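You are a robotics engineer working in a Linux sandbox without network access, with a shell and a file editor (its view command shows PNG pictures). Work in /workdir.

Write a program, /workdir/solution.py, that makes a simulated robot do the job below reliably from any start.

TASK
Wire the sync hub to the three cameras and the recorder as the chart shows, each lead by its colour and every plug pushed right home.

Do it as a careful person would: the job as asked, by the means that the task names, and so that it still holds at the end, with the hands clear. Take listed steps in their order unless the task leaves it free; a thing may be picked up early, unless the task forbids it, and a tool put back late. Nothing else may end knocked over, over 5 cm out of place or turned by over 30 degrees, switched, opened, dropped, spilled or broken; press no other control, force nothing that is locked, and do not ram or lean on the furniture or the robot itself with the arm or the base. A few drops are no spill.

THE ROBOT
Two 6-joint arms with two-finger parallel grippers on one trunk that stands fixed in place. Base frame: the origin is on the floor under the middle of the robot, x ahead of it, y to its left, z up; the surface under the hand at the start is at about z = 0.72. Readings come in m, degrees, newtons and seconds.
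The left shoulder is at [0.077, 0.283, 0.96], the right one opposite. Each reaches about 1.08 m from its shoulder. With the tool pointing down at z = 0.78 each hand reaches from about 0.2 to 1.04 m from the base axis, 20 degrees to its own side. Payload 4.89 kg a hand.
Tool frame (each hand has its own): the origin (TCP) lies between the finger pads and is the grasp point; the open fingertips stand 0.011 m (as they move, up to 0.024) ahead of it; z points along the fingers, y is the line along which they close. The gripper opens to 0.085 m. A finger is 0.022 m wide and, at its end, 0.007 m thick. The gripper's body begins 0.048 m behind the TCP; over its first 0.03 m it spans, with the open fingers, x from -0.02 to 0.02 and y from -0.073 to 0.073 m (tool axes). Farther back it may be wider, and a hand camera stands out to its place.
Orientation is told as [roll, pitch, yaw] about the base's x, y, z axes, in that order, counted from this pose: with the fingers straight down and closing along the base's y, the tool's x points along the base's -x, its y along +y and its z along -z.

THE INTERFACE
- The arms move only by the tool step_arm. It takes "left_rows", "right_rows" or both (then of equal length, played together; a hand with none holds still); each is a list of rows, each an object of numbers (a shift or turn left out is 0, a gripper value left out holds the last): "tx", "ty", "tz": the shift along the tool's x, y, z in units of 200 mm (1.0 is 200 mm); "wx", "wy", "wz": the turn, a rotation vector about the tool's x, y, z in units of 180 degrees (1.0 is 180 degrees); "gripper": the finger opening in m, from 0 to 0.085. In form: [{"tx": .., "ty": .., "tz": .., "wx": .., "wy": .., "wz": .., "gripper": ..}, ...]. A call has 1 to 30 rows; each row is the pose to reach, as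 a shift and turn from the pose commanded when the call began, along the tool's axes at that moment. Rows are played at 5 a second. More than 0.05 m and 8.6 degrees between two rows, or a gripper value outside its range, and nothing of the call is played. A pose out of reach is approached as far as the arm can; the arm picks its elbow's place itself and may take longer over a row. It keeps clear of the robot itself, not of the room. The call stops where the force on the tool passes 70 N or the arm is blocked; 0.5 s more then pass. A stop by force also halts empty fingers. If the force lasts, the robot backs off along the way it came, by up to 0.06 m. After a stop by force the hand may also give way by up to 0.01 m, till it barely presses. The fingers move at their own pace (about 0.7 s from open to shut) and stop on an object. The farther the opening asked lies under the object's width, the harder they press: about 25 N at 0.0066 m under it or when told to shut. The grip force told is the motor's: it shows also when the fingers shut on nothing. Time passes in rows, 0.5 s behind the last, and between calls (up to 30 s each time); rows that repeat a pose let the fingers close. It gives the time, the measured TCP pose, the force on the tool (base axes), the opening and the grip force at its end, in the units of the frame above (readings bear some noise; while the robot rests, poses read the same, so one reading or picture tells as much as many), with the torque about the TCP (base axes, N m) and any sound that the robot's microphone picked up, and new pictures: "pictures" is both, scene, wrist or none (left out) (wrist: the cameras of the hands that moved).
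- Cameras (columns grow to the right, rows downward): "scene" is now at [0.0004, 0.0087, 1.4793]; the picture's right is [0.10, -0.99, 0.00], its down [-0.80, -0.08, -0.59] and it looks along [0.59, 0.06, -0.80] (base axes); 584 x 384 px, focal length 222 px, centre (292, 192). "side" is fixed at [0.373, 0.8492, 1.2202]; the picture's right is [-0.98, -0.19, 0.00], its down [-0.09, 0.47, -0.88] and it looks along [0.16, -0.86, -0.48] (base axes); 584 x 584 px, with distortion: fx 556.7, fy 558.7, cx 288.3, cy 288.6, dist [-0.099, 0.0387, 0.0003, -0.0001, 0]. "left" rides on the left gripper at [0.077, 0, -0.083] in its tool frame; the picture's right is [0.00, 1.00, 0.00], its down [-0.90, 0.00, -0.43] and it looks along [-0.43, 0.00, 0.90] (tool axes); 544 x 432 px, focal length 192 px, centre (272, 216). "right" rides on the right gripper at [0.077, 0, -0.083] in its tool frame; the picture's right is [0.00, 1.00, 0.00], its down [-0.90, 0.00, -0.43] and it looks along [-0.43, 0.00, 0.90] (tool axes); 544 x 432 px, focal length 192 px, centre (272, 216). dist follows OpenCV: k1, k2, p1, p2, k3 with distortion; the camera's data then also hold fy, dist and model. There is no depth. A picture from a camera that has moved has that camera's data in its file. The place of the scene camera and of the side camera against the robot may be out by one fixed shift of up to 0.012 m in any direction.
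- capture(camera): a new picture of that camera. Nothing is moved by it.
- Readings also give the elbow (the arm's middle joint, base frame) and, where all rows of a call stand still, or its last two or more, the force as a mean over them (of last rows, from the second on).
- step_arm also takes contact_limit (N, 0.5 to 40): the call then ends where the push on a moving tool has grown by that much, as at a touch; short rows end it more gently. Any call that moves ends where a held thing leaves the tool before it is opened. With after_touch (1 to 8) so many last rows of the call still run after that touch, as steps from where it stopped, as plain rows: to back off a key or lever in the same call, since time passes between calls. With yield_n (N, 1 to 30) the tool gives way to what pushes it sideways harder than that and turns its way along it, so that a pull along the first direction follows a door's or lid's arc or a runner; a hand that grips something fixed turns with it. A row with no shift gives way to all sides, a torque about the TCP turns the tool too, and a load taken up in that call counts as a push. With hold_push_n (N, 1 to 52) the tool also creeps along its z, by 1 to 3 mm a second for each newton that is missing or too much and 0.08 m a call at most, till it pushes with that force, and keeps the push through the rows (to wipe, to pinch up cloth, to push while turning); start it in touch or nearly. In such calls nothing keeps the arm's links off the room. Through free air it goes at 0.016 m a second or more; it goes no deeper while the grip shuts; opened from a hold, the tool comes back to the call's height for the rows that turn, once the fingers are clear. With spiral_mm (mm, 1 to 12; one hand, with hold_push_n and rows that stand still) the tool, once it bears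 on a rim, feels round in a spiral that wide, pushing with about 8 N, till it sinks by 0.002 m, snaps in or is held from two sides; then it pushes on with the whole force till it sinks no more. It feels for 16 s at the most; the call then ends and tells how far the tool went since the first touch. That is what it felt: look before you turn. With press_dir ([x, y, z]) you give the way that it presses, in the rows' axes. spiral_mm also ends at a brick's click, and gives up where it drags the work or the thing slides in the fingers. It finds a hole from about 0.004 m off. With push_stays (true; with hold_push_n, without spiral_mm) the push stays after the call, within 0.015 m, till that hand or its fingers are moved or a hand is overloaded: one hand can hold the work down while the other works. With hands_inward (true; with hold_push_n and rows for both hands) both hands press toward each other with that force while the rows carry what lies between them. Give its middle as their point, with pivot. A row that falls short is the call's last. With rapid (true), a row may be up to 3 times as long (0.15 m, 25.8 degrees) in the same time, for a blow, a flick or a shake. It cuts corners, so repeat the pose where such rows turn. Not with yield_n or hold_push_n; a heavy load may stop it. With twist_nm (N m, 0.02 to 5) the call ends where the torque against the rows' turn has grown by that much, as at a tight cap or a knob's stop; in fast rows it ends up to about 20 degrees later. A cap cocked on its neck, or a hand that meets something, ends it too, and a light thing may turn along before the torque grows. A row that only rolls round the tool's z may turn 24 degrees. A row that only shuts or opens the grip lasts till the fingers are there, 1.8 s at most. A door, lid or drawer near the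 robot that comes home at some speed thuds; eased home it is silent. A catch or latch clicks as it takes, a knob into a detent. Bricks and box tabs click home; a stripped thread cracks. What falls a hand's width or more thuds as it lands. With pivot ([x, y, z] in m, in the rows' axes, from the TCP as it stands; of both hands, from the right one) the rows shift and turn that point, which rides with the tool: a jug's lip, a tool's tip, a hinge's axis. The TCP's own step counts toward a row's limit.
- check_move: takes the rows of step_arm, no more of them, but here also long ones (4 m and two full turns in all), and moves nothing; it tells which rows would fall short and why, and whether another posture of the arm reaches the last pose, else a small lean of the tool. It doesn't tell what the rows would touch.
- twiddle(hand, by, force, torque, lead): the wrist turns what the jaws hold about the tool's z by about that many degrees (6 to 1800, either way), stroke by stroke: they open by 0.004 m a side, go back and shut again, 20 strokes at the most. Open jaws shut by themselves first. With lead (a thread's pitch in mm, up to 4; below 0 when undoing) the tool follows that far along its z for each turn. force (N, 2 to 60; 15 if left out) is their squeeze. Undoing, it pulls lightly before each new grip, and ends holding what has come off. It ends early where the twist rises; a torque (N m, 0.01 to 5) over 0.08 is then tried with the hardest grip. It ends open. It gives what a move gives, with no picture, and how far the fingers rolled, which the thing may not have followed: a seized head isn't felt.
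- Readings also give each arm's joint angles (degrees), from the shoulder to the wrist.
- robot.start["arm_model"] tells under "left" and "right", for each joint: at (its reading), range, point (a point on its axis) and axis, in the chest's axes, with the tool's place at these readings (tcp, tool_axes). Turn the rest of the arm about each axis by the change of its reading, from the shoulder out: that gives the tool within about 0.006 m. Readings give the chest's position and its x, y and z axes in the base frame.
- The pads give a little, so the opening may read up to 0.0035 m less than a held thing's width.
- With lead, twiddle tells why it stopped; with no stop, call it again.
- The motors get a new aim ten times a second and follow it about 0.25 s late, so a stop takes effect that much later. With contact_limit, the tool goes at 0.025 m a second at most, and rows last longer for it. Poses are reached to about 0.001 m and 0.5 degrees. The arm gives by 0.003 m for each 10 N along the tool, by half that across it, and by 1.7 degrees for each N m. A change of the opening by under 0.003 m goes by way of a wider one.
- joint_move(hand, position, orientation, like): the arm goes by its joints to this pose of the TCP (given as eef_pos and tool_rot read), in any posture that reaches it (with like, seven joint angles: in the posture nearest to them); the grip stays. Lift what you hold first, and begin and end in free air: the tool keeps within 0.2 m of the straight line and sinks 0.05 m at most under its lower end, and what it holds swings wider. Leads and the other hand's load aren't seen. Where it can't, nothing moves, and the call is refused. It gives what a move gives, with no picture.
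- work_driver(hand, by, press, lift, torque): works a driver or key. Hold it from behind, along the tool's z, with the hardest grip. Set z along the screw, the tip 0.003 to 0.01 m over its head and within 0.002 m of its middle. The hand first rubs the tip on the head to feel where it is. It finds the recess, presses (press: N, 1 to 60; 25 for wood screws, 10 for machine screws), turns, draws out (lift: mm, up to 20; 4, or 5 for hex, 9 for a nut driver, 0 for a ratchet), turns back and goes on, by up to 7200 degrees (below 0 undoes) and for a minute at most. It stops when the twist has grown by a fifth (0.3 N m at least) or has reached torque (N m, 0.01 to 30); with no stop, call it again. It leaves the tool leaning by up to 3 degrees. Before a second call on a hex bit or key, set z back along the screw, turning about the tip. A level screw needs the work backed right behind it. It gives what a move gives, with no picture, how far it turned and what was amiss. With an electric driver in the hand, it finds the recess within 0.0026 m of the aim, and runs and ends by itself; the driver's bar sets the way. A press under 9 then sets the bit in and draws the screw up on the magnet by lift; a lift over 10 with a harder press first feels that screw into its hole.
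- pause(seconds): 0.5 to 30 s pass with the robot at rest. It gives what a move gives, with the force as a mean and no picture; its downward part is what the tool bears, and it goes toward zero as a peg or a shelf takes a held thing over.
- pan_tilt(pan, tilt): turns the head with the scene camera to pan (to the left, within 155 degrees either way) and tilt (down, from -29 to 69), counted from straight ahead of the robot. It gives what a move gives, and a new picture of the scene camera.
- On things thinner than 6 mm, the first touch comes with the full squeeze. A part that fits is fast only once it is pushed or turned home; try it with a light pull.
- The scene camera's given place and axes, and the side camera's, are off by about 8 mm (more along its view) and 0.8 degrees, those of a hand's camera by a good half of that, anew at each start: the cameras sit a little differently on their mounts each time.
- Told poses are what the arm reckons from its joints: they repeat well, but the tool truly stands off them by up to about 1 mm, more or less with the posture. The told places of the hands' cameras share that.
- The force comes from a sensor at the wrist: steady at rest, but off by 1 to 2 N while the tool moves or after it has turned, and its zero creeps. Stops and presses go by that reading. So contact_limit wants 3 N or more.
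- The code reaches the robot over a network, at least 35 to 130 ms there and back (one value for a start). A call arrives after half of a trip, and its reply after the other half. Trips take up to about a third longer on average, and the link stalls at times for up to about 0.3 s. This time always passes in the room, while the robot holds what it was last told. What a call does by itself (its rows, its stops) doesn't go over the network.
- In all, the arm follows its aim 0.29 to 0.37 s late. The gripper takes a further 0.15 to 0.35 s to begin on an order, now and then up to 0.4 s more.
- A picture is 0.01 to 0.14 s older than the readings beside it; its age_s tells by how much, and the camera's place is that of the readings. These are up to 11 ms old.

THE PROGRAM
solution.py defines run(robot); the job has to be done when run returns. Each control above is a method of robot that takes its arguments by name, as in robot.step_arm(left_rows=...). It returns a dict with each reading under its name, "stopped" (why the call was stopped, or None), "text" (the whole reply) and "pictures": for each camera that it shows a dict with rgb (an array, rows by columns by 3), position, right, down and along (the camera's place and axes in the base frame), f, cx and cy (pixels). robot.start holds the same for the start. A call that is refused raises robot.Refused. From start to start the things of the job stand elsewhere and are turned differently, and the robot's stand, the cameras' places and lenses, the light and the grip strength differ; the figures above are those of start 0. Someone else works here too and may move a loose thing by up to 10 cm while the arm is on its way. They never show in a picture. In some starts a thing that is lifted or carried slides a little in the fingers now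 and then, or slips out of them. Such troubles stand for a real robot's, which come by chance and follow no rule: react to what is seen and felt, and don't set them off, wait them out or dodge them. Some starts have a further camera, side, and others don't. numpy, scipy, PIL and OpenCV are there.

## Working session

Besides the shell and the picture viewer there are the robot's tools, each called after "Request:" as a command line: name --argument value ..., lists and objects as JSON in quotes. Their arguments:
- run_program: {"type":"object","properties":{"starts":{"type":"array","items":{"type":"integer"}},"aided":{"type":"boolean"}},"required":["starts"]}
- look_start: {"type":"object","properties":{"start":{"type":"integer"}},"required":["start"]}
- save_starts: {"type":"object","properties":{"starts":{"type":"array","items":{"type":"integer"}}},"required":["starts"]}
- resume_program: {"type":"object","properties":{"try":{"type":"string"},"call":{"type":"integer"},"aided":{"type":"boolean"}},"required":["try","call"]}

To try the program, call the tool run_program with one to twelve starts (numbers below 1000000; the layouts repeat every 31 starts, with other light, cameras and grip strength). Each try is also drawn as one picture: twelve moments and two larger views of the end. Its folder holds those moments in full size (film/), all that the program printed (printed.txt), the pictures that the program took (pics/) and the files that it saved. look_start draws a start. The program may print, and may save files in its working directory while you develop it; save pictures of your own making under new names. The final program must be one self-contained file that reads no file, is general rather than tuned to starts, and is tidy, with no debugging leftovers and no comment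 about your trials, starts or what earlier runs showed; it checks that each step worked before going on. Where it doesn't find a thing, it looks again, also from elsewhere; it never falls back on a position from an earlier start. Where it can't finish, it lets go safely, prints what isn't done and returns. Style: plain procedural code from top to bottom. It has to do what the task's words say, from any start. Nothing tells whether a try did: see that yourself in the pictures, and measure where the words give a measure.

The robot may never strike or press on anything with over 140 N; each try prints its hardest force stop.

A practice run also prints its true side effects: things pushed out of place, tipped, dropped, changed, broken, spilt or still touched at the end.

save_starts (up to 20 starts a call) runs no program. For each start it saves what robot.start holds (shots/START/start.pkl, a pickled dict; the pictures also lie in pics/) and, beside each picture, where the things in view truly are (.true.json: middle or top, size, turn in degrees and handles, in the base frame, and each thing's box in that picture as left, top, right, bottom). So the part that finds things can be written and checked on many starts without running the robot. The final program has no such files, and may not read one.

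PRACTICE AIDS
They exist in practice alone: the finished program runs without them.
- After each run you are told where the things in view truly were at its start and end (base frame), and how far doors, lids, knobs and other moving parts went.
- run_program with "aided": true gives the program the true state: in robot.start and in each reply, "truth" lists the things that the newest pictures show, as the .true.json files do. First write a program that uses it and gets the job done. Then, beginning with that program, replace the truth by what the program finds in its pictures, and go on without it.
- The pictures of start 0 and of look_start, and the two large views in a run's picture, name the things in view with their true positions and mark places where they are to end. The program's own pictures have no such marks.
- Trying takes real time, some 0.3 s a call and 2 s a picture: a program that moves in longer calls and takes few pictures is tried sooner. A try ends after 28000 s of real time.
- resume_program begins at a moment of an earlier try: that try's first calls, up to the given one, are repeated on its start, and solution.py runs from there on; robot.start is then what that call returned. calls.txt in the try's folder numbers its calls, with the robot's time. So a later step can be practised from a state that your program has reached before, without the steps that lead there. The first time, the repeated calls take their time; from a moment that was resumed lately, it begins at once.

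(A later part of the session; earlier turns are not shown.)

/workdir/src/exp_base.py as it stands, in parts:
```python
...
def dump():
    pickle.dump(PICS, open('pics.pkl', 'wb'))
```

Request:
run_program --starts '[0,1,3,5,7,14,16,17,18,20,27,30]' --aided true

```text
start 0: the program ran to its end; ended at 43 s after 33 calls; force stops 0; side effects: none; picture: runs/006_start0/film.png
truly, at the start (base frame, m): red sync lead middle [0.446, -0.028, 0.723]; red plug middle [0.437, 0.22, 0.727], turned 8.0 degrees; red plug middle [0.437, -0.277, 0.727], turned 178.0 degrees; white sync lead middle [0.478, 0.041, 0.723]; white plug middle [0.455, 0.286, 0.727], turned 5.0 degrees; white plug middle [0.505, -0.204, 0.727], turned -174.0 degrees; yellow sync lead middle [0.628, -0.058, 0.723]; yellow plug middle [0.67, 0.185, 0.727], turned -12.0 degrees; yellow plug middle [0.581, -0.301, 0.727], turned 171.0 degrees; black sync lead middle [0.644, 0.143, 0.724]; black plug middle [0.672, 0.387, 0.727], turned -9.0 degrees; black plug middle [0.587, -0.094, 0.728], turned 153.0 degrees; green sync lead middle [0.626, 0.05, 0.724]; green plug middle [0.652, 0.298, 0.73], turned -9.0 degrees; green plug middle [0.586, -0.195, 0.727], turned 173.0 degrees; round bubble level middle [0.525, 0.447, 0.729], turned 0.0 degrees
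truly, at the end (base frame, m): red sync lead middle [0.446, -0.028, 0.723]; red plug middle [0.437, 0.22, 0.727], turned 8.0 degrees; red plug middle [0.437, -0.277, 0.727], turned 178.0 degrees; white sync lead middle [0.478, 0.041, 0.723]; white plug middle [0.455, 0.286, 0.727], turned 5.0 degrees; white plug middle [0.505, -0.204, 0.727], turned -174.0 degrees; yellow sync lead middle [0.628, -0.058, 0.723]; yellow plug middle [0.67, 0.185, 0.727], turned -12.0 degrees; yellow plug middle [0.581, -0.301, 0.727], turned 171.0 degrees; black sync lead middle [0.644, 0.143, 0.724]; black plug middle [0.672, 0.387, 0.727], turned -9.0 degrees; black plug middle [0.587, -0.094, 0.728], turned 153.0 degrees; green sync lead middle [0.626, 0.05, 0.724]; green plug middle [0.652, 0.298, 0.73], turned -9.0 degrees; green plug middle [0.586, -0.195, 0.727], turned 173.0 degrees; wiring chart middle [0.887, 0.068, 0.853], turned -90.0 degrees
0.0056 [0.732 0.068] 0.5

start 1: the program ran to its end; ended at 41 s after 33 calls; force stops 0; side effects: none; picture: runs/006_start1/film.png
truly, at the start (base frame, m): red sync lead middle [0.467, -0.045, 0.723]; red plug middle [0.474, 0.204, 0.727], turned -2.0 degrees; red plug middle [0.46, -0.294, 0.727], turned 178.0 degrees; white sync lead middle [0.527, -0.039, 0.723]; white plug middle [0.523, 0.208, 0.727], turned 3.0 degrees; white plug middle [0.528, -0.285, 0.727], turned 180.0 degrees; yellow sync lead middle [0.551, 0.092, 0.723]; yellow plug middle [0.542, 0.341, 0.727], turned 12.0 degrees; yellow plug middle [0.549, -0.157, 0.727], turned -179.0 degrees; black sync lead middle [0.627, 0.188, 0.724]; black plug middle [0.673, 0.43, 0.727], turned -11.0 degrees; black plug middle [0.581,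 -0.053, 0.727], turned 169.0 degrees; green sync lead middle [0.636, 0.136, 0.723]; green plug middle [0.602, 0.382, 0.727], turned -4.0 degrees; green plug middle [0.662, -0.109, 0.727], turned 179.0 degrees; round bubble level middle [0.525, 0.447, 0.729], turned 0.0 degrees
truly, at the end (base frame, m): red sync lead middle [0.467, -0.045, 0.723]; red plug middle [0.474, 0.204, 0.727], turned -2.0 degrees; red plug middle [0.46, -0.294, 0.727], turned 178.0 degrees; white sync lead middle [0.527, -0.039, 0.723]; white plug middle [0.523, 0.208, 0.727], turned 3.0 degrees; white plug middle [0.528, -0.285, 0.727], turned 180.0 degrees; yellow sync lead middle [0.551, 0.092, 0.723]; yellow plug middle [0.542, 0.341, 0.727], turned 12.0 degrees; yellow plug middle [0.549, -0.157, 0.727], turned -179.0 degrees; black sync lead middle [0.627, 0.188, 0.724]; black plug middle [0.673, 0.43, 0.727], turned -11.0 degrees; black plug middle [0.581, -0.053, 0.727], turned 169.0 degrees; green sync lead middle [0.636, 0.136, 0.723]; green plug middle [0.602, 0.382, 0.727], turned -4.0 degrees; green plug middle [0.662, -0.109, 0.727], turned 179.0 degrees; wiring chart middle [0.879, 0.015, 0.853], turned -90.0 degrees
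0.0013 [0.7   0.054] -0.3

start 3: the program ran to its end; ended at 41 s after 33 calls; force stops 0; side effects: none; picture: runs/006_start3/film.png
truly, at the start (base frame, m): red sync lead middle [0.51, 0.037, 0.723]; red plug middle [0.514, 0.286, 0.727], turned -1.0 degrees; red plug middle [0.506, -0.212, 0.727], turned 179.0 degrees; white sync lead middle [0.576, 0.083, 0.723]; white plug middle [0.585, 0.33, 0.727], turned -2.0 degrees; white plug middle [0.569, -0.163, 0.727], turned 178.0 degrees; yellow sync lead middle [0.613, -0.062, 0.723]; yellow plug middle [0.606, 0.186, 0.727], turned 2.0 degrees; yellow plug middle [0.622, -0.311, 0.727], turned -178.0 degrees; black sync lead middle [0.695, 0.089, 0.723]; black plug middle [0.722, 0.331, 0.727], turned -1.0 degrees; black plug middle [0.667, -0.152, 0.727], turned -176.0 degrees; green sync lead middle [0.699, -0.064, 0.724]; green plug middle [0.677, 0.183, 0.728], turned 7.0 degrees; green plug middle [0.709, -0.312, 0.727], turned -176.0 degrees; brass thumb nut middle [0.638, 0.461, 0.728], turned 0.0 degrees
truly, at the end (base frame, m): red sync lead middle [0.51, 0.037, 0.723]; red plug middle [0.514, 0.286, 0.727], turned -1.0 degrees; red plug middle [0.506, -0.212, 0.727], turned 179.0 degrees; white sync lead middle [0.576, 0.083, 0.723]; white plug middle [0.585, 0.33, 0.727], turned -2.0 degrees; white plug middle [0.569, -0.163, 0.727], turned 178.0 degrees; yellow sync lead middle [0.613, -0.062, 0.723]; yellow plug middle [0.606, 0.186, 0.727], turned 2.0 degrees; yellow plug middle [0.622, -0.311, 0.727], turned -178.0 degrees; black sync lead middle [0.695, 0.089, 0.723]; black plug middle [0.722, 0.331, 0.727], turned -1.0 degrees; black plug middle [0.667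, -0.152, 0.727], turned -176.0 degrees; green sync lead middle [0.699, -0.064, 0.724]; green plug middle [0.677, 0.183, 0.728], turned 7.0 degrees; green plug middle [0.709, -0.312, 0.727], turned -176.0 degrees; wiring chart middle [0.932, -0.002, 0.853], turned -90.0 degrees
0.0021 [0.76  0.014] 0.1

start 5: the program ran to its end; ended at 45 s after 33 calls; force stops 0; side effects: none; picture: runs/006_start5/film.png
truly, at the start (base frame, m): red sync lead middle [0.462, -0.004, 0.723]; red plug middle [0.434, 0.244, 0.727], turned 7.0 degrees; red plug middle [0.498, -0.25, 0.727], turned -166.0 degrees; white sync lead middle [0.49, 0.089, 0.723]; white plug middle [0.486, 0.336, 0.727], turned 1.0 degrees; white plug middle [0.495, -0.156, 0.727], turned 179.0 degrees; yellow sync lead middle [0.544, -0.012, 0.723]; yellow plug middle [0.556, 0.237, 0.727], turned -2.0 degrees; yellow plug middle [0.535, -0.261, 0.727], turned 178.0 degrees; black sync lead middle [0.607, 0.135, 0.723]; black plug middle [0.598, 0.381, 0.727], turned 2.0 degrees; black plug middle [0.616, -0.112, 0.727], turned -178.0 degrees; green sync lead middle [0.631, 0.03, 0.723]; green plug middle [0.616, 0.279, 0.727], turned 3.0 degrees; green plug middle [0.644, -0.219, 0.727], turned -177.0 degrees; round bubble level middle [0.525, 0.447, 0.729], turned 0.0 degrees
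truly, at the end (base frame, m): red sync lead middle [0.462, -0.004, 0.723]; red plug middle [0.434, 0.244, 0.727], turned 7.0 degrees; red plug middle [0.498, -0.25, 0.727], turned -166.0 degrees; white sync lead middle [0.49, 0.089, 0.723]; white plug middle [0.486, 0.336, 0.727], turned 1.0 degrees; white plug middle [0.495, -0.156, 0.727], turned 179.0 degrees; yellow sync lead middle [0.544, -0.012, 0.723]; yellow plug middle [0.556, 0.237, 0.727], turned -2.0 degrees; yellow plug middle [0.535, -0.261, 0.727], turned 178.0 degrees; black sync lead middle [0.607, 0.135, 0.723]; black plug middle [0.598, 0.381, 0.727], turned 2.0 degrees; black plug middle [0.616, -0.112, 0.727], turned -178.0 degrees; green sync lead middle [0.631, 0.03, 0.723]; green plug middle [0.616, 0.279, 0.727], turned 3.0 degrees; green plug middle [0.644, -0.219, 0.727], turned -177.0 degrees; wiring chart middle [0.882, 0.084, 0.853], turned -92.0 degrees
0.0016 [0.714 0.045] -0.1

start 7: the program ran to its end; ended at 45 s after 33 calls; force stops 0; side effects: none; picture: runs/006_start7/film.png
truly, at the start (base frame, m): red sync lead middle [0.607, -0.391, 0.723]; red plug middle [0.573, -0.144, 0.727], turned 8.0 degrees; red plug middle [0.642, -0.637, 0.727], turned -172.0 degrees; white sync lead middle [0.67, -0.243, 0.723]; white plug middle [0.688, 0.004, 0.727], turned -4.0 degrees; white plug middle [0.653, -0.488, 0.728], turned 176.0 degrees; yellow sync lead middle [0.729, -0.362, 0.724]; yellow plug middle [0.707, -0.117, 0.727], turned 3.0 degrees; yellow plug middle [0.738, -0.609, 0.727], turned -178.0 degrees; black sync lead middle [0.722, -0.219, 0.723]; black plug middle [0.727, 0.022, 0.727], turned 11.0 degrees; black plug middle [0.654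, -0.453, 0.736], turned 158.0 degrees; green sync lead middle [0.805, -0.307, 0.723]; green plug middle [0.786, -0.058, 0.727], turned 4.0 degrees; green plug middle [0.822, -0.555, 0.727], turned -176.0 degrees; yellow pattern block middle [0.611, 0.097, 0.732], turned -86.0 degrees
truly, at the end (base frame, m): red sync lead middle [0.607, -0.391, 0.723]; red plug middle [0.573, -0.144, 0.727], turned 8.0 degrees; red plug middle [0.642, -0.637, 0.727], turned -172.0 degrees; white sync lead middle [0.67, -0.243, 0.723]; white plug middle [0.688, 0.004, 0.727], turned -4.0 degrees; white plug middle [0.653, -0.488, 0.728], turned 176.0 degrees; yellow sync lead middle [0.729, -0.362, 0.724]; yellow plug middle [0.707, -0.117, 0.727], turned 3.0 degrees; yellow plug middle [0.738, -0.609, 0.727], turned -178.0 degrees; black sync lead middle [0.722, -0.219, 0.723]; black plug middle [0.727, 0.022, 0.727], turned 11.0 degrees; black plug middle [0.654, -0.453, 0.736], turned 158.0 degrees; green sync lead middle [0.805, -0.307, 0.723]; green plug middle [0.786, -0.058, 0.727], turned 4.0 degrees; green plug middle [0.822, -0.555, 0.727], turned -176.0 degrees; wiring chart middle [1.038, -0.296, 0.853], turned -90.0 degrees
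0.0025 [ 0.847 -0.291] 0.2

start 14: the program ran to its end; ended at 43 s after 33 calls; force stops 0; side effects: none; picture: runs/006_start14/film.png
truly, at the start (base frame, m): red sync lead middle [0.464, -0.034, 0.723]; red plug middle [0.459, 0.215, 0.727], turned 1.0 degrees; red plug middle [0.469, -0.283, 0.727], turned -179.0 degrees; white sync lead middle [0.48, 0.053, 0.723]; white plug middle [0.472, 0.299, 0.727], turned 2.0 degrees; white plug middle [0.489, -0.193, 0.727], turned -178.0 degrees; yellow sync lead middle [0.593, -0.074, 0.723]; yellow plug middle [0.574, 0.174, 0.727], turned 5.0 degrees; yellow plug middle [0.615, -0.322, 0.727], turned -175.0 degrees; black sync lead middle [0.637, 0.105, 0.724]; black plug middle [0.661, 0.35, 0.727], turned -7.0 degrees; black plug middle [0.606, -0.139, 0.727], turned 174.0 degrees; green sync lead middle [0.631, 0.093, 0.723]; green plug middle [0.614, 0.336, 0.727], turned -14.0 degrees; green plug middle [0.648, -0.145, 0.727], turned 163.0 degrees; round bubble level middle [0.525, 0.447, 0.729], turned 0.0 degrees
truly, at the end (base frame, m): red sync lead middle [0.464, -0.034, 0.723]; red plug middle [0.459, 0.215, 0.727], turned 1.0 degrees; red plug middle [0.469, -0.283, 0.727], turned -179.0 degrees; white sync lead middle [0.48, 0.053, 0.723]; white plug middle [0.472, 0.299, 0.727], turned 2.0 degrees; white plug middle [0.489, -0.193, 0.727], turned -178.0 degrees; yellow sync lead middle [0.593, -0.074, 0.723]; yellow plug middle [0.574, 0.174, 0.727], turned 5.0 degrees; yellow plug middle [0.615, -0.322, 0.727], turned -175.0 degrees; black sync lead middle [0.637, 0.105, 0.724]; black plug middle [0.661, 0.35, 0.727], turned -7.0 degrees; black plug middle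 [0.606, -0.139, 0.727], turned 174.0 degrees; green sync lead middle [0.631, 0.093, 0.723]; green plug middle [0.614, 0.336, 0.727], turned -14.0 degrees; green plug middle [0.648, -0.145, 0.727], turned 163.0 degrees; wiring chart middle [0.879, 0.031, 0.853], turned -88.0 degrees
0.0104 [0.69  0.031] 0.1

start 16: the program ran to its end; ended at 43 s after 33 calls; force stops 0; side effects: none; picture: runs/006_start16/film.png
truly, at the start (base frame, m): red sync lead middle [0.592, -0.429, 0.723]; red plug middle [0.547, -0.184, 0.727], turned 10.0 degrees; red plug middle [0.637, -0.674, 0.727], turned -170.0 degrees; white sync lead middle [0.669, -0.291, 0.723]; white plug middle [0.704, -0.046, 0.727], turned -8.0 degrees; white plug middle [0.635, -0.535, 0.727], turned 172.0 degrees; yellow sync lead middle [0.741, -0.429, 0.723]; yellow plug middle [0.724, -0.181, 0.727], turned 4.0 degrees; yellow plug middle [0.759, -0.678, 0.727], turned -176.0 degrees; black sync lead middle [0.778, -0.251, 0.723]; black plug middle [0.79, -0.008, 0.727], turned 4.0 degrees; black plug middle [0.758, -0.494, 0.727], turned 176.0 degrees; green sync lead middle [0.801, -0.34, 0.724]; green plug middle [0.75, -0.104, 0.728], turned 25.0 degrees; green plug middle [0.782, -0.585, 0.727], turned 174.0 degrees; yellow pattern block middle [0.611, 0.097, 0.732], turned -86.0 degrees
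truly, at the end (base frame, m): red sync lead middle [0.592, -0.429, 0.723]; red plug middle [0.547, -0.184, 0.727], turned 10.0 degrees; red plug middle [0.637, -0.674, 0.727], turned -170.0 degrees; white sync lead middle [0.669, -0.291, 0.723]; white plug middle [0.704, -0.046, 0.727], turned -8.0 degrees; white plug middle [0.635, -0.535, 0.727], turned 172.0 degrees; yellow sync lead middle [0.741, -0.429, 0.723]; yellow plug middle [0.724, -0.181, 0.727], turned 4.0 degrees; yellow plug middle [0.759, -0.678, 0.727], turned -176.0 degrees; black sync lead middle [0.778, -0.251, 0.723]; black plug middle [0.79, -0.008, 0.727], turned 4.0 degrees; black plug middle [0.758, -0.494, 0.727], turned 176.0 degrees; green sync lead middle [0.801, -0.34, 0.724]; green plug middle [0.75, -0.104, 0.728], turned 25.0 degrees; green plug middle [0.782, -0.585, 0.727], turned 174.0 degrees; wiring chart middle [1.025, -0.32, 0.853], turned -91.0 degrees
0.0043 [ 0.852 -0.281] -1.1

start 17: the program ran to its end; ended at 47 s after 33 calls; force stops 0; side effects: none; picture: runs/006_start17/film.png
truly, at the start (base frame, m): red sync lead middle [0.532, -0.036, 0.723]; red plug middle [0.492, 0.203, 0.727], turned -4.0 degrees; red plug middle [0.56, -0.276, 0.727], turned 175.0 degrees; white sync lead middle [0.526, 0.049, 0.724]; white plug middle [0.505, 0.292, 0.727], turned 3.0 degrees; white plug middle [0.53, -0.193, 0.727], turned -175.0 degrees; yellow sync lead middle [0.687, -0.073, 0.724]; yellow plug middle [0.668, 0.173, 0.727], turned 0.0 degrees; yellow plug middle [0.707, -0.321, 0.727], turned -176.0 degrees; black sync lead middle [0.646, 0.155, 0.723]; black plug middle [0.65, 0.401, 0.727], turned -1.0 degrees; black plug middle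 [0.642, -0.092, 0.727], turned 179.0 degrees; green sync lead middle [0.677, 0.074, 0.723]; green plug middle [0.692, 0.322, 0.727], turned -3.0 degrees; green plug middle [0.668, -0.174, 0.727], turned -177.0 degrees; round bubble level middle [0.575, 0.447, 0.729], turned 0.0 degrees
truly, at the end (base frame, m): red sync lead middle [0.532, -0.036, 0.723]; red plug middle [0.492, 0.203, 0.727], turned -4.0 degrees; red plug middle [0.56, -0.276, 0.727], turned 175.0 degrees; white sync lead middle [0.526, 0.049, 0.724]; white plug middle [0.505, 0.292, 0.727], turned 3.0 degrees; white plug middle [0.53, -0.193, 0.727], turned -175.0 degrees; yellow sync lead middle [0.687, -0.073, 0.724]; yellow plug middle [0.668, 0.173, 0.727], turned 0.0 degrees; yellow plug middle [0.707, -0.321, 0.727], turned -176.0 degrees; black sync lead middle [0.646, 0.155, 0.723]; black plug middle [0.65, 0.401, 0.727], turned -1.0 degrees; black plug middle [0.642, -0.092, 0.727], turned 179.0 degrees; green sync lead middle [0.677, 0.074, 0.723]; green plug middle [0.692, 0.322, 0.727], turned -3.0 degrees; green plug middle [0.668, -0.174, 0.727], turned -177.0 degrees; wiring chart middle [0.927, 0.05, 0.853], turned -90.0 degrees
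0.0014 [0.737 0.06 ] -0.7

start 18: the program ran to its end; ended at 44 s after 33 calls; force stops 0; side effects: none; picture: runs/006_start18/film.png
truly, at the start (base frame, m): red sync lead middle [0.464, 0.007, 0.723]; red plug middle [0.426, 0.253, 0.727], turned 9.0 degrees; red plug middle [0.503, -0.239, 0.727], turned -171.0 degrees; white sync lead middle [0.587, 0.093, 0.723]; white plug middle [0.556, 0.338, 0.727], turned 7.0 degrees; white plug middle [0.619, -0.151, 0.727], turned -173.0 degrees; yellow sync lead middle [0.573, -0.063, 0.723]; yellow plug middle [0.596, 0.184, 0.728], turned -5.0 degrees; yellow plug middle [0.552, -0.311, 0.727], turned 175.0 degrees; black sync lead middle [0.698, -0.108, 0.724]; black plug middle [0.646, 0.132, 0.727], turned 9.0 degrees; black plug middle [0.731, -0.352, 0.727], turned -177.0 degrees; green sync lead middle [0.695, -0.071, 0.723]; green plug middle [0.713, 0.175, 0.727], turned 1.0 degrees; green plug middle [0.677, -0.317, 0.727], turned 177.0 degrees; round bubble level middle [0.575, 0.397, 0.729], turned 0.0 degrees
truly, at the end (base frame, m): red sync lead middle [0.464, 0.007, 0.723]; red plug middle [0.426, 0.253, 0.727], turned 9.0 degrees; red plug middle [0.503, -0.239, 0.727], turned -171.0 degrees; white sync lead middle [0.587, 0.093, 0.723]; white plug middle [0.556, 0.338, 0.727], turned 7.0 degrees; white plug middle [0.619, -0.151, 0.727], turned -173.0 degrees; yellow sync lead middle [0.573, -0.063, 0.723]; yellow plug middle [0.596, 0.184, 0.728], turned -5.0 degrees; yellow plug middle [0.552, -0.311, 0.727], turned 175.0 degrees; black sync lead middle [0.698, -0.108, 0.724]; black plug middle [0.646, 0.132, 0.727], turned 9.0 degrees; black plug middle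 [0.731, -0.352, 0.727], turned -177.0 degrees; green sync lead middle [0.695, -0.071, 0.723]; green plug middle [0.713, 0.175, 0.727], turned 1.0 degrees; green plug middle [0.677, -0.317, 0.727], turned 177.0 degrees; wiring chart middle [0.927, -0.004, 0.853], turned -90.0 degrees
0.0026 [0.768 0.015] 1.4

start 20: the program ran to its end; ended at 45 s after 33 calls; force stops 0; side effects: none; picture: runs/006_start20/film.png
truly, at the start (base frame, m): red sync lead middle [0.476, 0.038, 0.723]; red plug middle [0.497, 0.286, 0.727], turned -5.0 degrees; red plug middle [0.456, -0.21, 0.727], turned 175.0 degrees; white sync lead middle [0.549, 0.091, 0.723]; white plug middle [0.535, 0.337, 0.727], turned 3.0 degrees; white plug middle [0.564, -0.155, 0.727], turned -177.0 degrees; yellow sync lead middle [0.602, 0.03, 0.723]; yellow plug middle [0.591, 0.279, 0.727], turned 3.0 degrees; yellow plug middle [0.615, -0.219, 0.727], turned -177.0 degrees; black sync lead middle [0.655, 0.212, 0.723]; black plug middle [0.69, 0.456, 0.727], turned -8.0 degrees; black plug middle [0.62, -0.032, 0.727], turned 172.0 degrees; green sync lead middle [0.718, -0.004, 0.723]; green plug middle [0.709, 0.245, 0.727], turned 2.0 degrees; green plug middle [0.726, -0.252, 0.727], turned -178.0 degrees; round bubble level middle [0.575, 0.497, 0.729], turned 0.0 degrees
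truly, at the end (base frame, m): red sync lead middle [0.476, 0.038, 0.723]; red plug middle [0.497, 0.286, 0.727], turned -5.0 degrees; red plug middle [0.456, -0.21, 0.727], turned 175.0 degrees; white sync lead middle [0.549, 0.091, 0.723]; white plug middle [0.535, 0.337, 0.727], turned 3.0 degrees; white plug middle [0.564, -0.155, 0.727], turned -177.0 degrees; yellow sync lead middle [0.602, 0.03, 0.723]; yellow plug middle [0.591, 0.279, 0.727], turned 3.0 degrees; yellow plug middle [0.615, -0.219, 0.727], turned -177.0 degrees; black sync lead middle [0.655, 0.212, 0.723]; black plug middle [0.69, 0.456, 0.727], turned -8.0 degrees; black plug middle [0.62, -0.032, 0.727], turned 172.0 degrees; green sync lead middle [0.718, -0.004, 0.723]; green plug middle [0.709, 0.245, 0.727], turned 2.0 degrees; green plug middle [0.726, -0.252, 0.727], turned -178.0 degrees; wiring chart middle [0.935, 0.089, 0.853], turned -90.0 degrees
0.0011 [0.789 0.108] -0.9

start 27: the program ran to its end; ended at 42 s after 33 calls; force stops 0; side effects: none; picture: runs/006_start27/film.png
truly, at the start (base frame, m): red sync lead middle [0.552, -0.239, 0.723]; red plug middle [0.575, 0.009, 0.727], turned -5.0 degrees; red plug middle [0.529, -0.487, 0.727], turned 175.0 degrees; white sync lead middle [0.605, -0.15, 0.723]; white plug middle [0.622, 0.096, 0.727], turned -4.0 degrees; white plug middle [0.589, -0.396, 0.727], turned 176.0 degrees; yellow sync lead middle [0.641, -0.058, 0.723]; yellow plug middle [0.636, 0.191, 0.727], turned 1.0 degrees; yellow plug middle [0.647, -0.307, 0.727], turned -179.0 degrees; black sync lead middle [0.715, -0.079, 0.724]; black plug middle [0.72, 0.167, 0.727], turned 1.0 degrees; black plug middle [0.73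, -0.324, 0.727], turned -177.0 degrees; green sync lead middle [0.726, -0.229, 0.723]; green plug middle [0.748, 0.013, 0.727], turned 8.0 degrees; green plug middle [0.697, -0.473, 0.727], turned 180.0 degrees; yellow pattern block middle [0.561, 0.247, 0.732], turned -86.0 degrees
truly, at the end (base frame, m): red sync lead middle [0.552, -0.239, 0.723]; red plug middle [0.575, 0.009, 0.727], turned -5.0 degrees; red plug middle [0.529, -0.487, 0.727], turned 175.0 degrees; white sync lead middle [0.605, -0.15, 0.723]; white plug middle [0.622, 0.096, 0.727], turned -4.0 degrees; white plug middle [0.589, -0.396, 0.727], turned 176.0 degrees; yellow sync lead middle [0.641, -0.058, 0.723]; yellow plug middle [0.636, 0.191, 0.727], turned 1.0 degrees; yellow plug middle [0.647, -0.307, 0.727], turned -179.0 degrees; black sync lead middle [0.715, -0.079, 0.724]; black plug middle [0.72, 0.167, 0.727], turned 1.0 degrees; black plug middle [0.73, -0.324, 0.727], turned -177.0 degrees; green sync lead middle [0.726, -0.229, 0.723]; green plug middle [0.748, 0.013, 0.727], turned 8.0 degrees; green plug middle [0.697, -0.473, 0.727], turned 180.0 degrees; wiring chart middle [0.975, -0.164, 0.853], turned -92.0 degrees
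0.0047 [ 0.809 -0.148] 0.2

start 30: the program ran to its end; ended at 45 s after 33 calls; force stops 0; side effects: none; picture: runs/006_start30/film.png
truly, at the start (base frame, m): red sync lead middle [0.558, -0.022, 0.723]; red plug middle [0.57, 0.227, 0.727], turned -3.0 degrees; red plug middle [0.545, -0.271, 0.727], turned 177.0 degrees; white sync lead middle [0.513, 0.051, 0.723]; white plug middle [0.543, 0.296, 0.727], turned -7.0 degrees; white plug middle [0.485, -0.194, 0.727], turned 173.0 degrees; yellow sync lead middle [0.68, 0.193, 0.724]; yellow plug middle [0.729, 0.433, 0.727], turned -4.0 degrees; yellow plug middle [0.616, -0.042, 0.727], turned 173.0 degrees; black sync lead middle [0.688, 0.153, 0.724]; black plug middle [0.68, 0.398, 0.727], turned 0.0 degrees; black plug middle [0.665, -0.091, 0.727], turned 168.0 degrees; green sync lead middle [0.684, 0.068, 0.723]; green plug middle [0.696, 0.307, 0.728], turned 16.0 degrees; green plug middle [0.641, -0.174, 0.727], turned 176.0 degrees; yellow pattern block middle [0.511, 0.497, 0.732], turned -86.0 degrees
truly, at the end (base frame, m): red sync lead middle [0.558, -0.022, 0.723]; red plug middle [0.57, 0.227, 0.727], turned -3.0 degrees; red plug middle [0.545, -0.271, 0.727], turned 177.0 degrees; white sync lead middle [0.513, 0.051, 0.723]; white plug middle [0.543, 0.296, 0.727], turned -7.0 degrees; white plug middle [0.485, -0.194, 0.727], turned 173.0 degrees; yellow sync lead middle [0.68, 0.193, 0.724]; yellow plug middle [0.729, 0.433, 0.727], turned -4.0 degrees; yellow plug middle [0.616, -0.042, 0.727], turned 173.0 degrees; black sync lead middle [0.688, 0.153, 0.724]; black plug middle [0.68, 0.398, 0.727], turned 0.0 degrees; black plug middle [0.665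, -0.091, 0.727], turned 168.0 degrees; green sync lead middle [0.684, 0.068, 0.723]; green plug middle [0.696, 0.307, 0.728], turned 16.0 degrees; green plug middle [0.641, -0.174, 0.727], turned 176.0 degrees; wiring chart middle [0.927, 0.1, 0.853], turned -90.0 degrees
0.0015 [0.773 0.098] 0.4
```

```bash
cd /workdir
python3 - <<'E'
import cv2,numpy as np,pickle,glob
out=[]
for s in (0,14):
    P=pickle.load(open(f'/workdir/runs/006_start{s}/pics.pkl','rb'))
    g=np.max([cv2.cvtColor(p['rgb'],cv2.COLOR_RGB2GRAY) for p in P if p['cam']=='right'],0)
    g=(255*(g/255.)**0.6).astype('u1')
    g=cv2.cvtColor(cv2.resize(g[232:],None,fx=3,fy=3,interpolation=cv2.INTER_CUBIC),cv2.COLOR_GRAY2BGR)
    out.append(g)
cv2.imwrite('/workdir/v/a.png',np.vstack(out))
E
```

```text
(no output)
```

View /workdir/v/a.png

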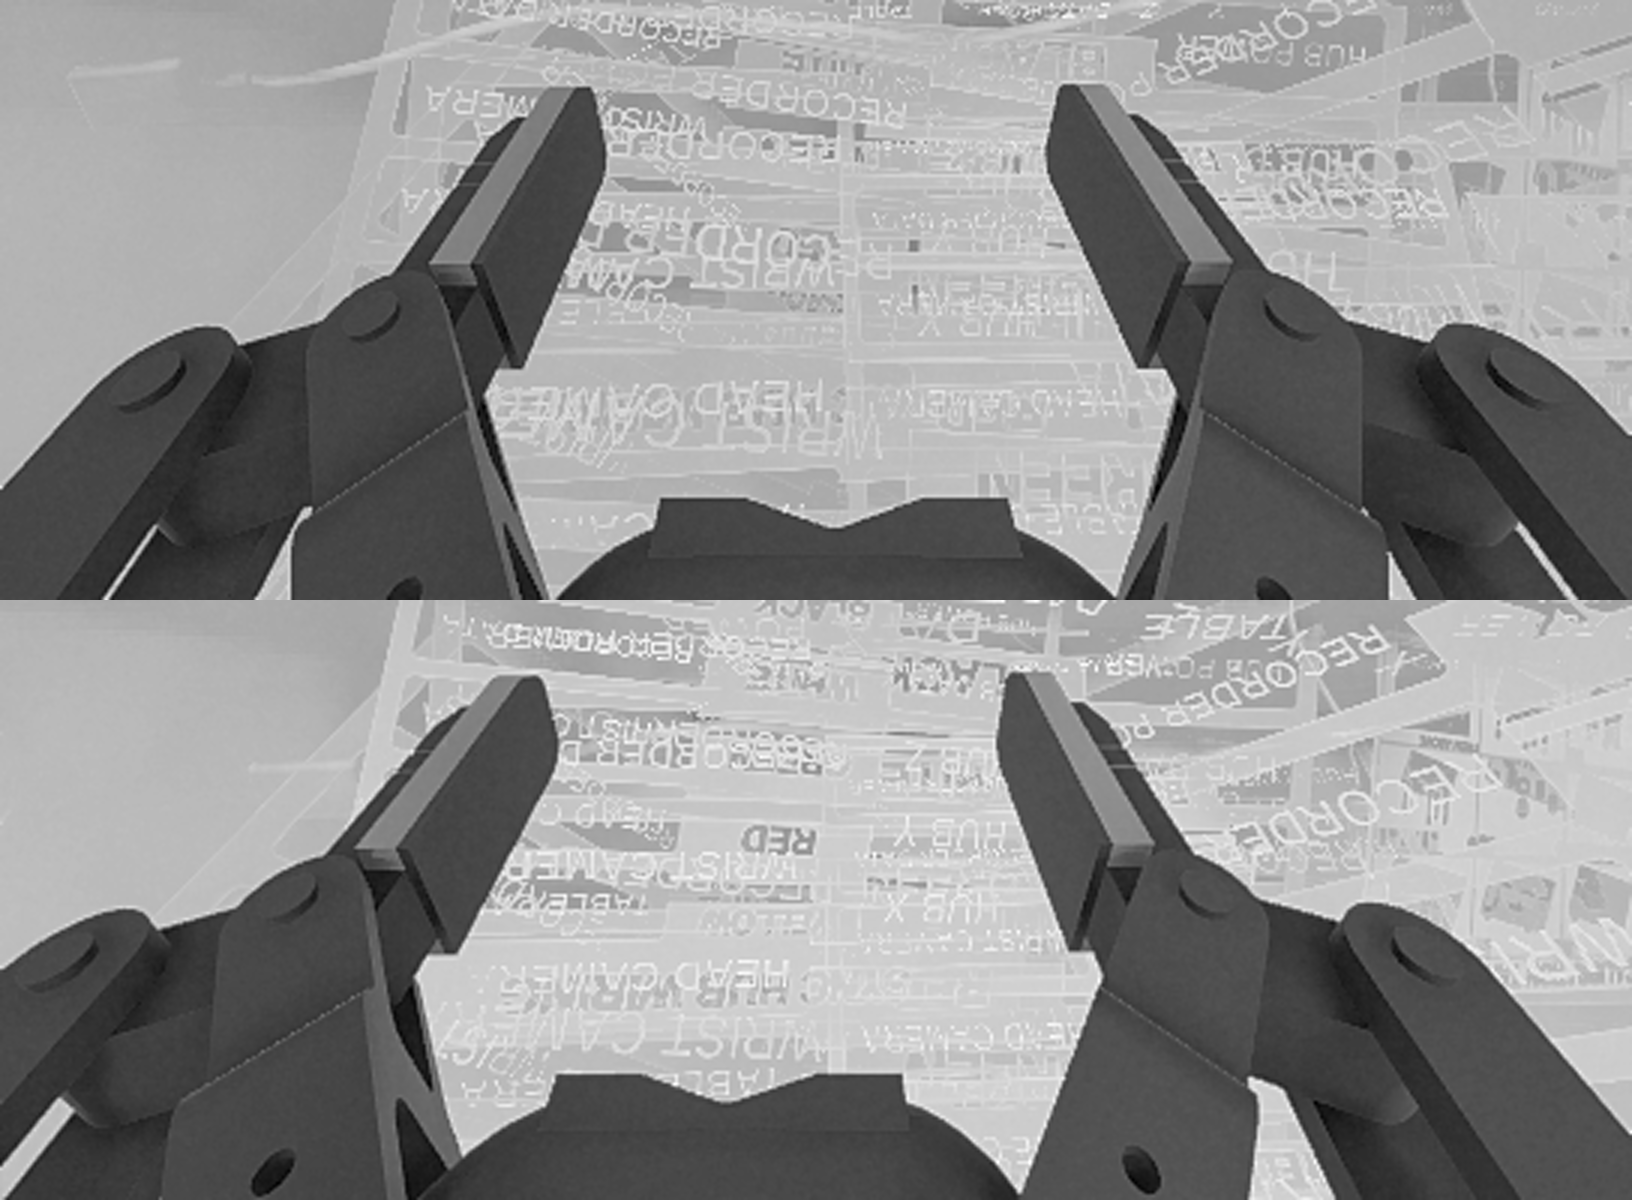

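```bash
cd /workdir; cat > tools/ba1.py <<'E'
import pickle,cv2,numpy as np
from scipy.optimize import least_squares
from scipy.spatial.transform import Rotation as Rot
np.set_printoptions(precision=2,suppress=True,linewidth=170)
def cam(c,x):
    R=np.c_[c['right'],c['down'],c['along']]
    return c['position']+R@x[:3],R@Rot.from_rotvec(x[3:6]).as_matrix()
def rays(c,x,uv):
    p,R=cam(c,x); n=(uv-[c['cx']-.5,c['cy']-.5])/c['f']
    d=np.c_[n,np.ones(len(uv))]@R.T
    return p,d/np.linalg.norm(d,axis=1)[:,None]
def proj(c,x,X):
    p,R=cam(c,x);d=(X-p)@R;return d[...,:2]/np.maximum(d[...,2:],1e-3)*c['f']+[c['cx']-.5,c['cy']-.5]
sift=cv2.SIFT_create(contrastThreshold=0.02,enable_precise_upscale=True)
def siftcal(P):
    F=[]
    for c in P:
        k,d=sift.detectAndCompute(cv2.cvtColor(c['rgb'],cv2.COLOR_RGB2GRAY),None); F.append((np.array([a.pt for a in k]),d,np.array([a.size for a in k])))
    def epi(i,j,a,b,x):
        p,d=rays(P[i],x,a);q,e=rays(P[j],x,b);n=np.cross(d,e);t=q-p;t/=np.linalg.norm(t)
        return n@t/np.sqrt((np.cross(t,d)**2).sum(1)+(np.cross(t,e)**2).sum(1))*192
    M=[]
    for i in range(len(P)):
        for j in range(i):
            m=cv2.BFMatcher().knnMatch(F[i][1],F[j][1],k=2)
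            m=[a for a,b in m if a.distance<0.7*b.distance and F[i][2][a.queryIdx]<6]
            if not m: continue
            a=F[i][0][[k.queryIdx for k in m]];b=F[j][0][[k.trainIdx for k in m]]
            ok=(np.linalg.norm(a-b,axis=1)>3)&(abs(epi(i,j,a,b,np.zeros(8)))<9)
            if ok.sum()>3: M.append((i,j,a[ok],b[ok]))
    f=lambda x:np.concatenate([epi(*m,x) for m in M])
    r=least_squares(f,np.zeros(6),loss='cauchy',f_scale=2);r=least_squares(f,r.x,loss='cauchy',f_scale=0.3)
    return r.x,np.median(abs(r.fun))
V=np.array([260,170,86,43,0,-43,-86,-167,-247,-293.4])/1000;K='jjjjjspjsp'
def tpl(k,res=0.0004):
    n=16 if k=='j' else 19; m=26 if k=='s' else n
    X,Y=np.mgrid[-m:m+1,-n:n+1]*res*1000
    d={'j':np.hypot(X,Y)-2.7,'p':np.hypot(X,Y)-3.7,'s':np.maximum(abs(X)-7,abs(Y)-3.25)}[k]
    return (np.exp(-d**2/0.5)-0.5/(1+np.exp(d*4))).astype('f4')
if __name__=='__main__':
  out={}
  for s in (0,1,3,5,7,14,16,17,18,20,27,30):
    A=pickle.load(open(f'runs/006_start{s}/pics.pkl','rb'))
    t=open(f'runs/006_start{s}/printed.txt').read().split('[')[1].split(']')[0].split();o=np.array(t,float)
    row=[]
    for h in('left','right'):
        P=[p for p in A if p['cam']==h];x,e=siftcal(P);out[s,h]=x
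        X,Y=np.meshgrid(o[0]+np.arange(0.05,-0.06,-0.0008),o[1]+np.arange(0.32,-0.34,-0.0008),indexing='ij')
        for i in (2,3):
            row.append(cv2.remap(P[i]['rgb'],proj(P[i],x,np.dstack([X,Y,X*0+0.7625])).astype('f4'),None,cv2.INTER_CUBIC))
        print(s,h,x[:3]*1000,np.degrees(x[3:]),round(e,2))
    out[s,'im']=np.hstack([row[0][:,:150],row[1][:,150:400],row[3][:,400:640],row[2][:,640:]]);out[s,'o']=o
  pickle.dump(out,open('v/cal.pkl','wb'))
  I=[v for k,v in out.items() if k[1]=='im']
  cv2.imwrite('v/a.png',np.hstack([np.vstack(I[:6]),np.vstack(I[6:])])[:,:,::-1])
E
python3 tools/ba1.py
```

```text
0 left [ 0.5  -3.59  4.09] [-0.37 -0.24  0.34] 0.13
0 right [-1.36 -4.55  9.67] [-0.01 -0.31  0.52] 0.19
1 left [1.69 2.74 0.45] [-0.52 -0.12 -0.04] 0.24
1 right [-1.76 -3.82 -6.92] [-0.22 -0.18 -0.58] 0.19
3 left [-3.33  1.28  4.29] [-0.16 -0.04 -0.58] 0.12
3 right [-1.24  2.87  9.88] [ 0.13 -0.16  0.35] 0.17
5 left [ 1.06 -8.13  4.23] [ 0.1   0.36 -0.44] 0.15
5 right [-0.85  1.92 -6.49] [-0.26  0.28 -0.48] 0.25
7 left [ 1.24  0.09 -0.37] [-0.01  0.26  0.59] 0.18
7 right [3.   2.48 6.73] [ 0.16 -0.09  0.19] 0.17
14 left [ 2.1  -4.56  9.19] [ 0.2   0.12 -0.03] 0.18
14 right [ 8.36 -1.97  9.48] [-0.04 -0.27  0.54] 0.16
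16 left [ 1.96 -0.08 -5.86] [-0.19  0.06 -0.26] 0.22
16 right [-2.25  0.15 -5.84] [-0.11  0.05  0.39] 0.19
17 left [ 2.08  0.77 -3.02] [-0.05 -0.23  0.1 ] 0.22
17 right [ 1.72  2.55 -1.97] [ 0.17  0.15 -0.24] 0.19
18 left [ 0.44 -2.67  7.8 ] [-0.2   0.18 -0.51] 0.19
18 right [-0.35 -3.04  2.49] [-0.07  0.25 -0.35] 0.16
20 left [ 2.   -2.82  3.94] [ 0.1   0.19 -0.21] 0.11
20 right [-0.38 -5.05  4.5 ] [-0.1  -0.04 -0.31] 0.13
27 left [ 2.14 -0.12 -1.58] [-0.11  0.05  0.17] 0.18
27 right [ 5.98  1.81 -3.72] [ 0.31 -0.24  0.5 ] 0.21
30 left [ 5.3  -5.01 -2.77] [-0.21  0.14  0.47] 0.14
30 right [ -3.37  -0.98 -18.93] [-0.    0.19 -0.05] 0.18
```

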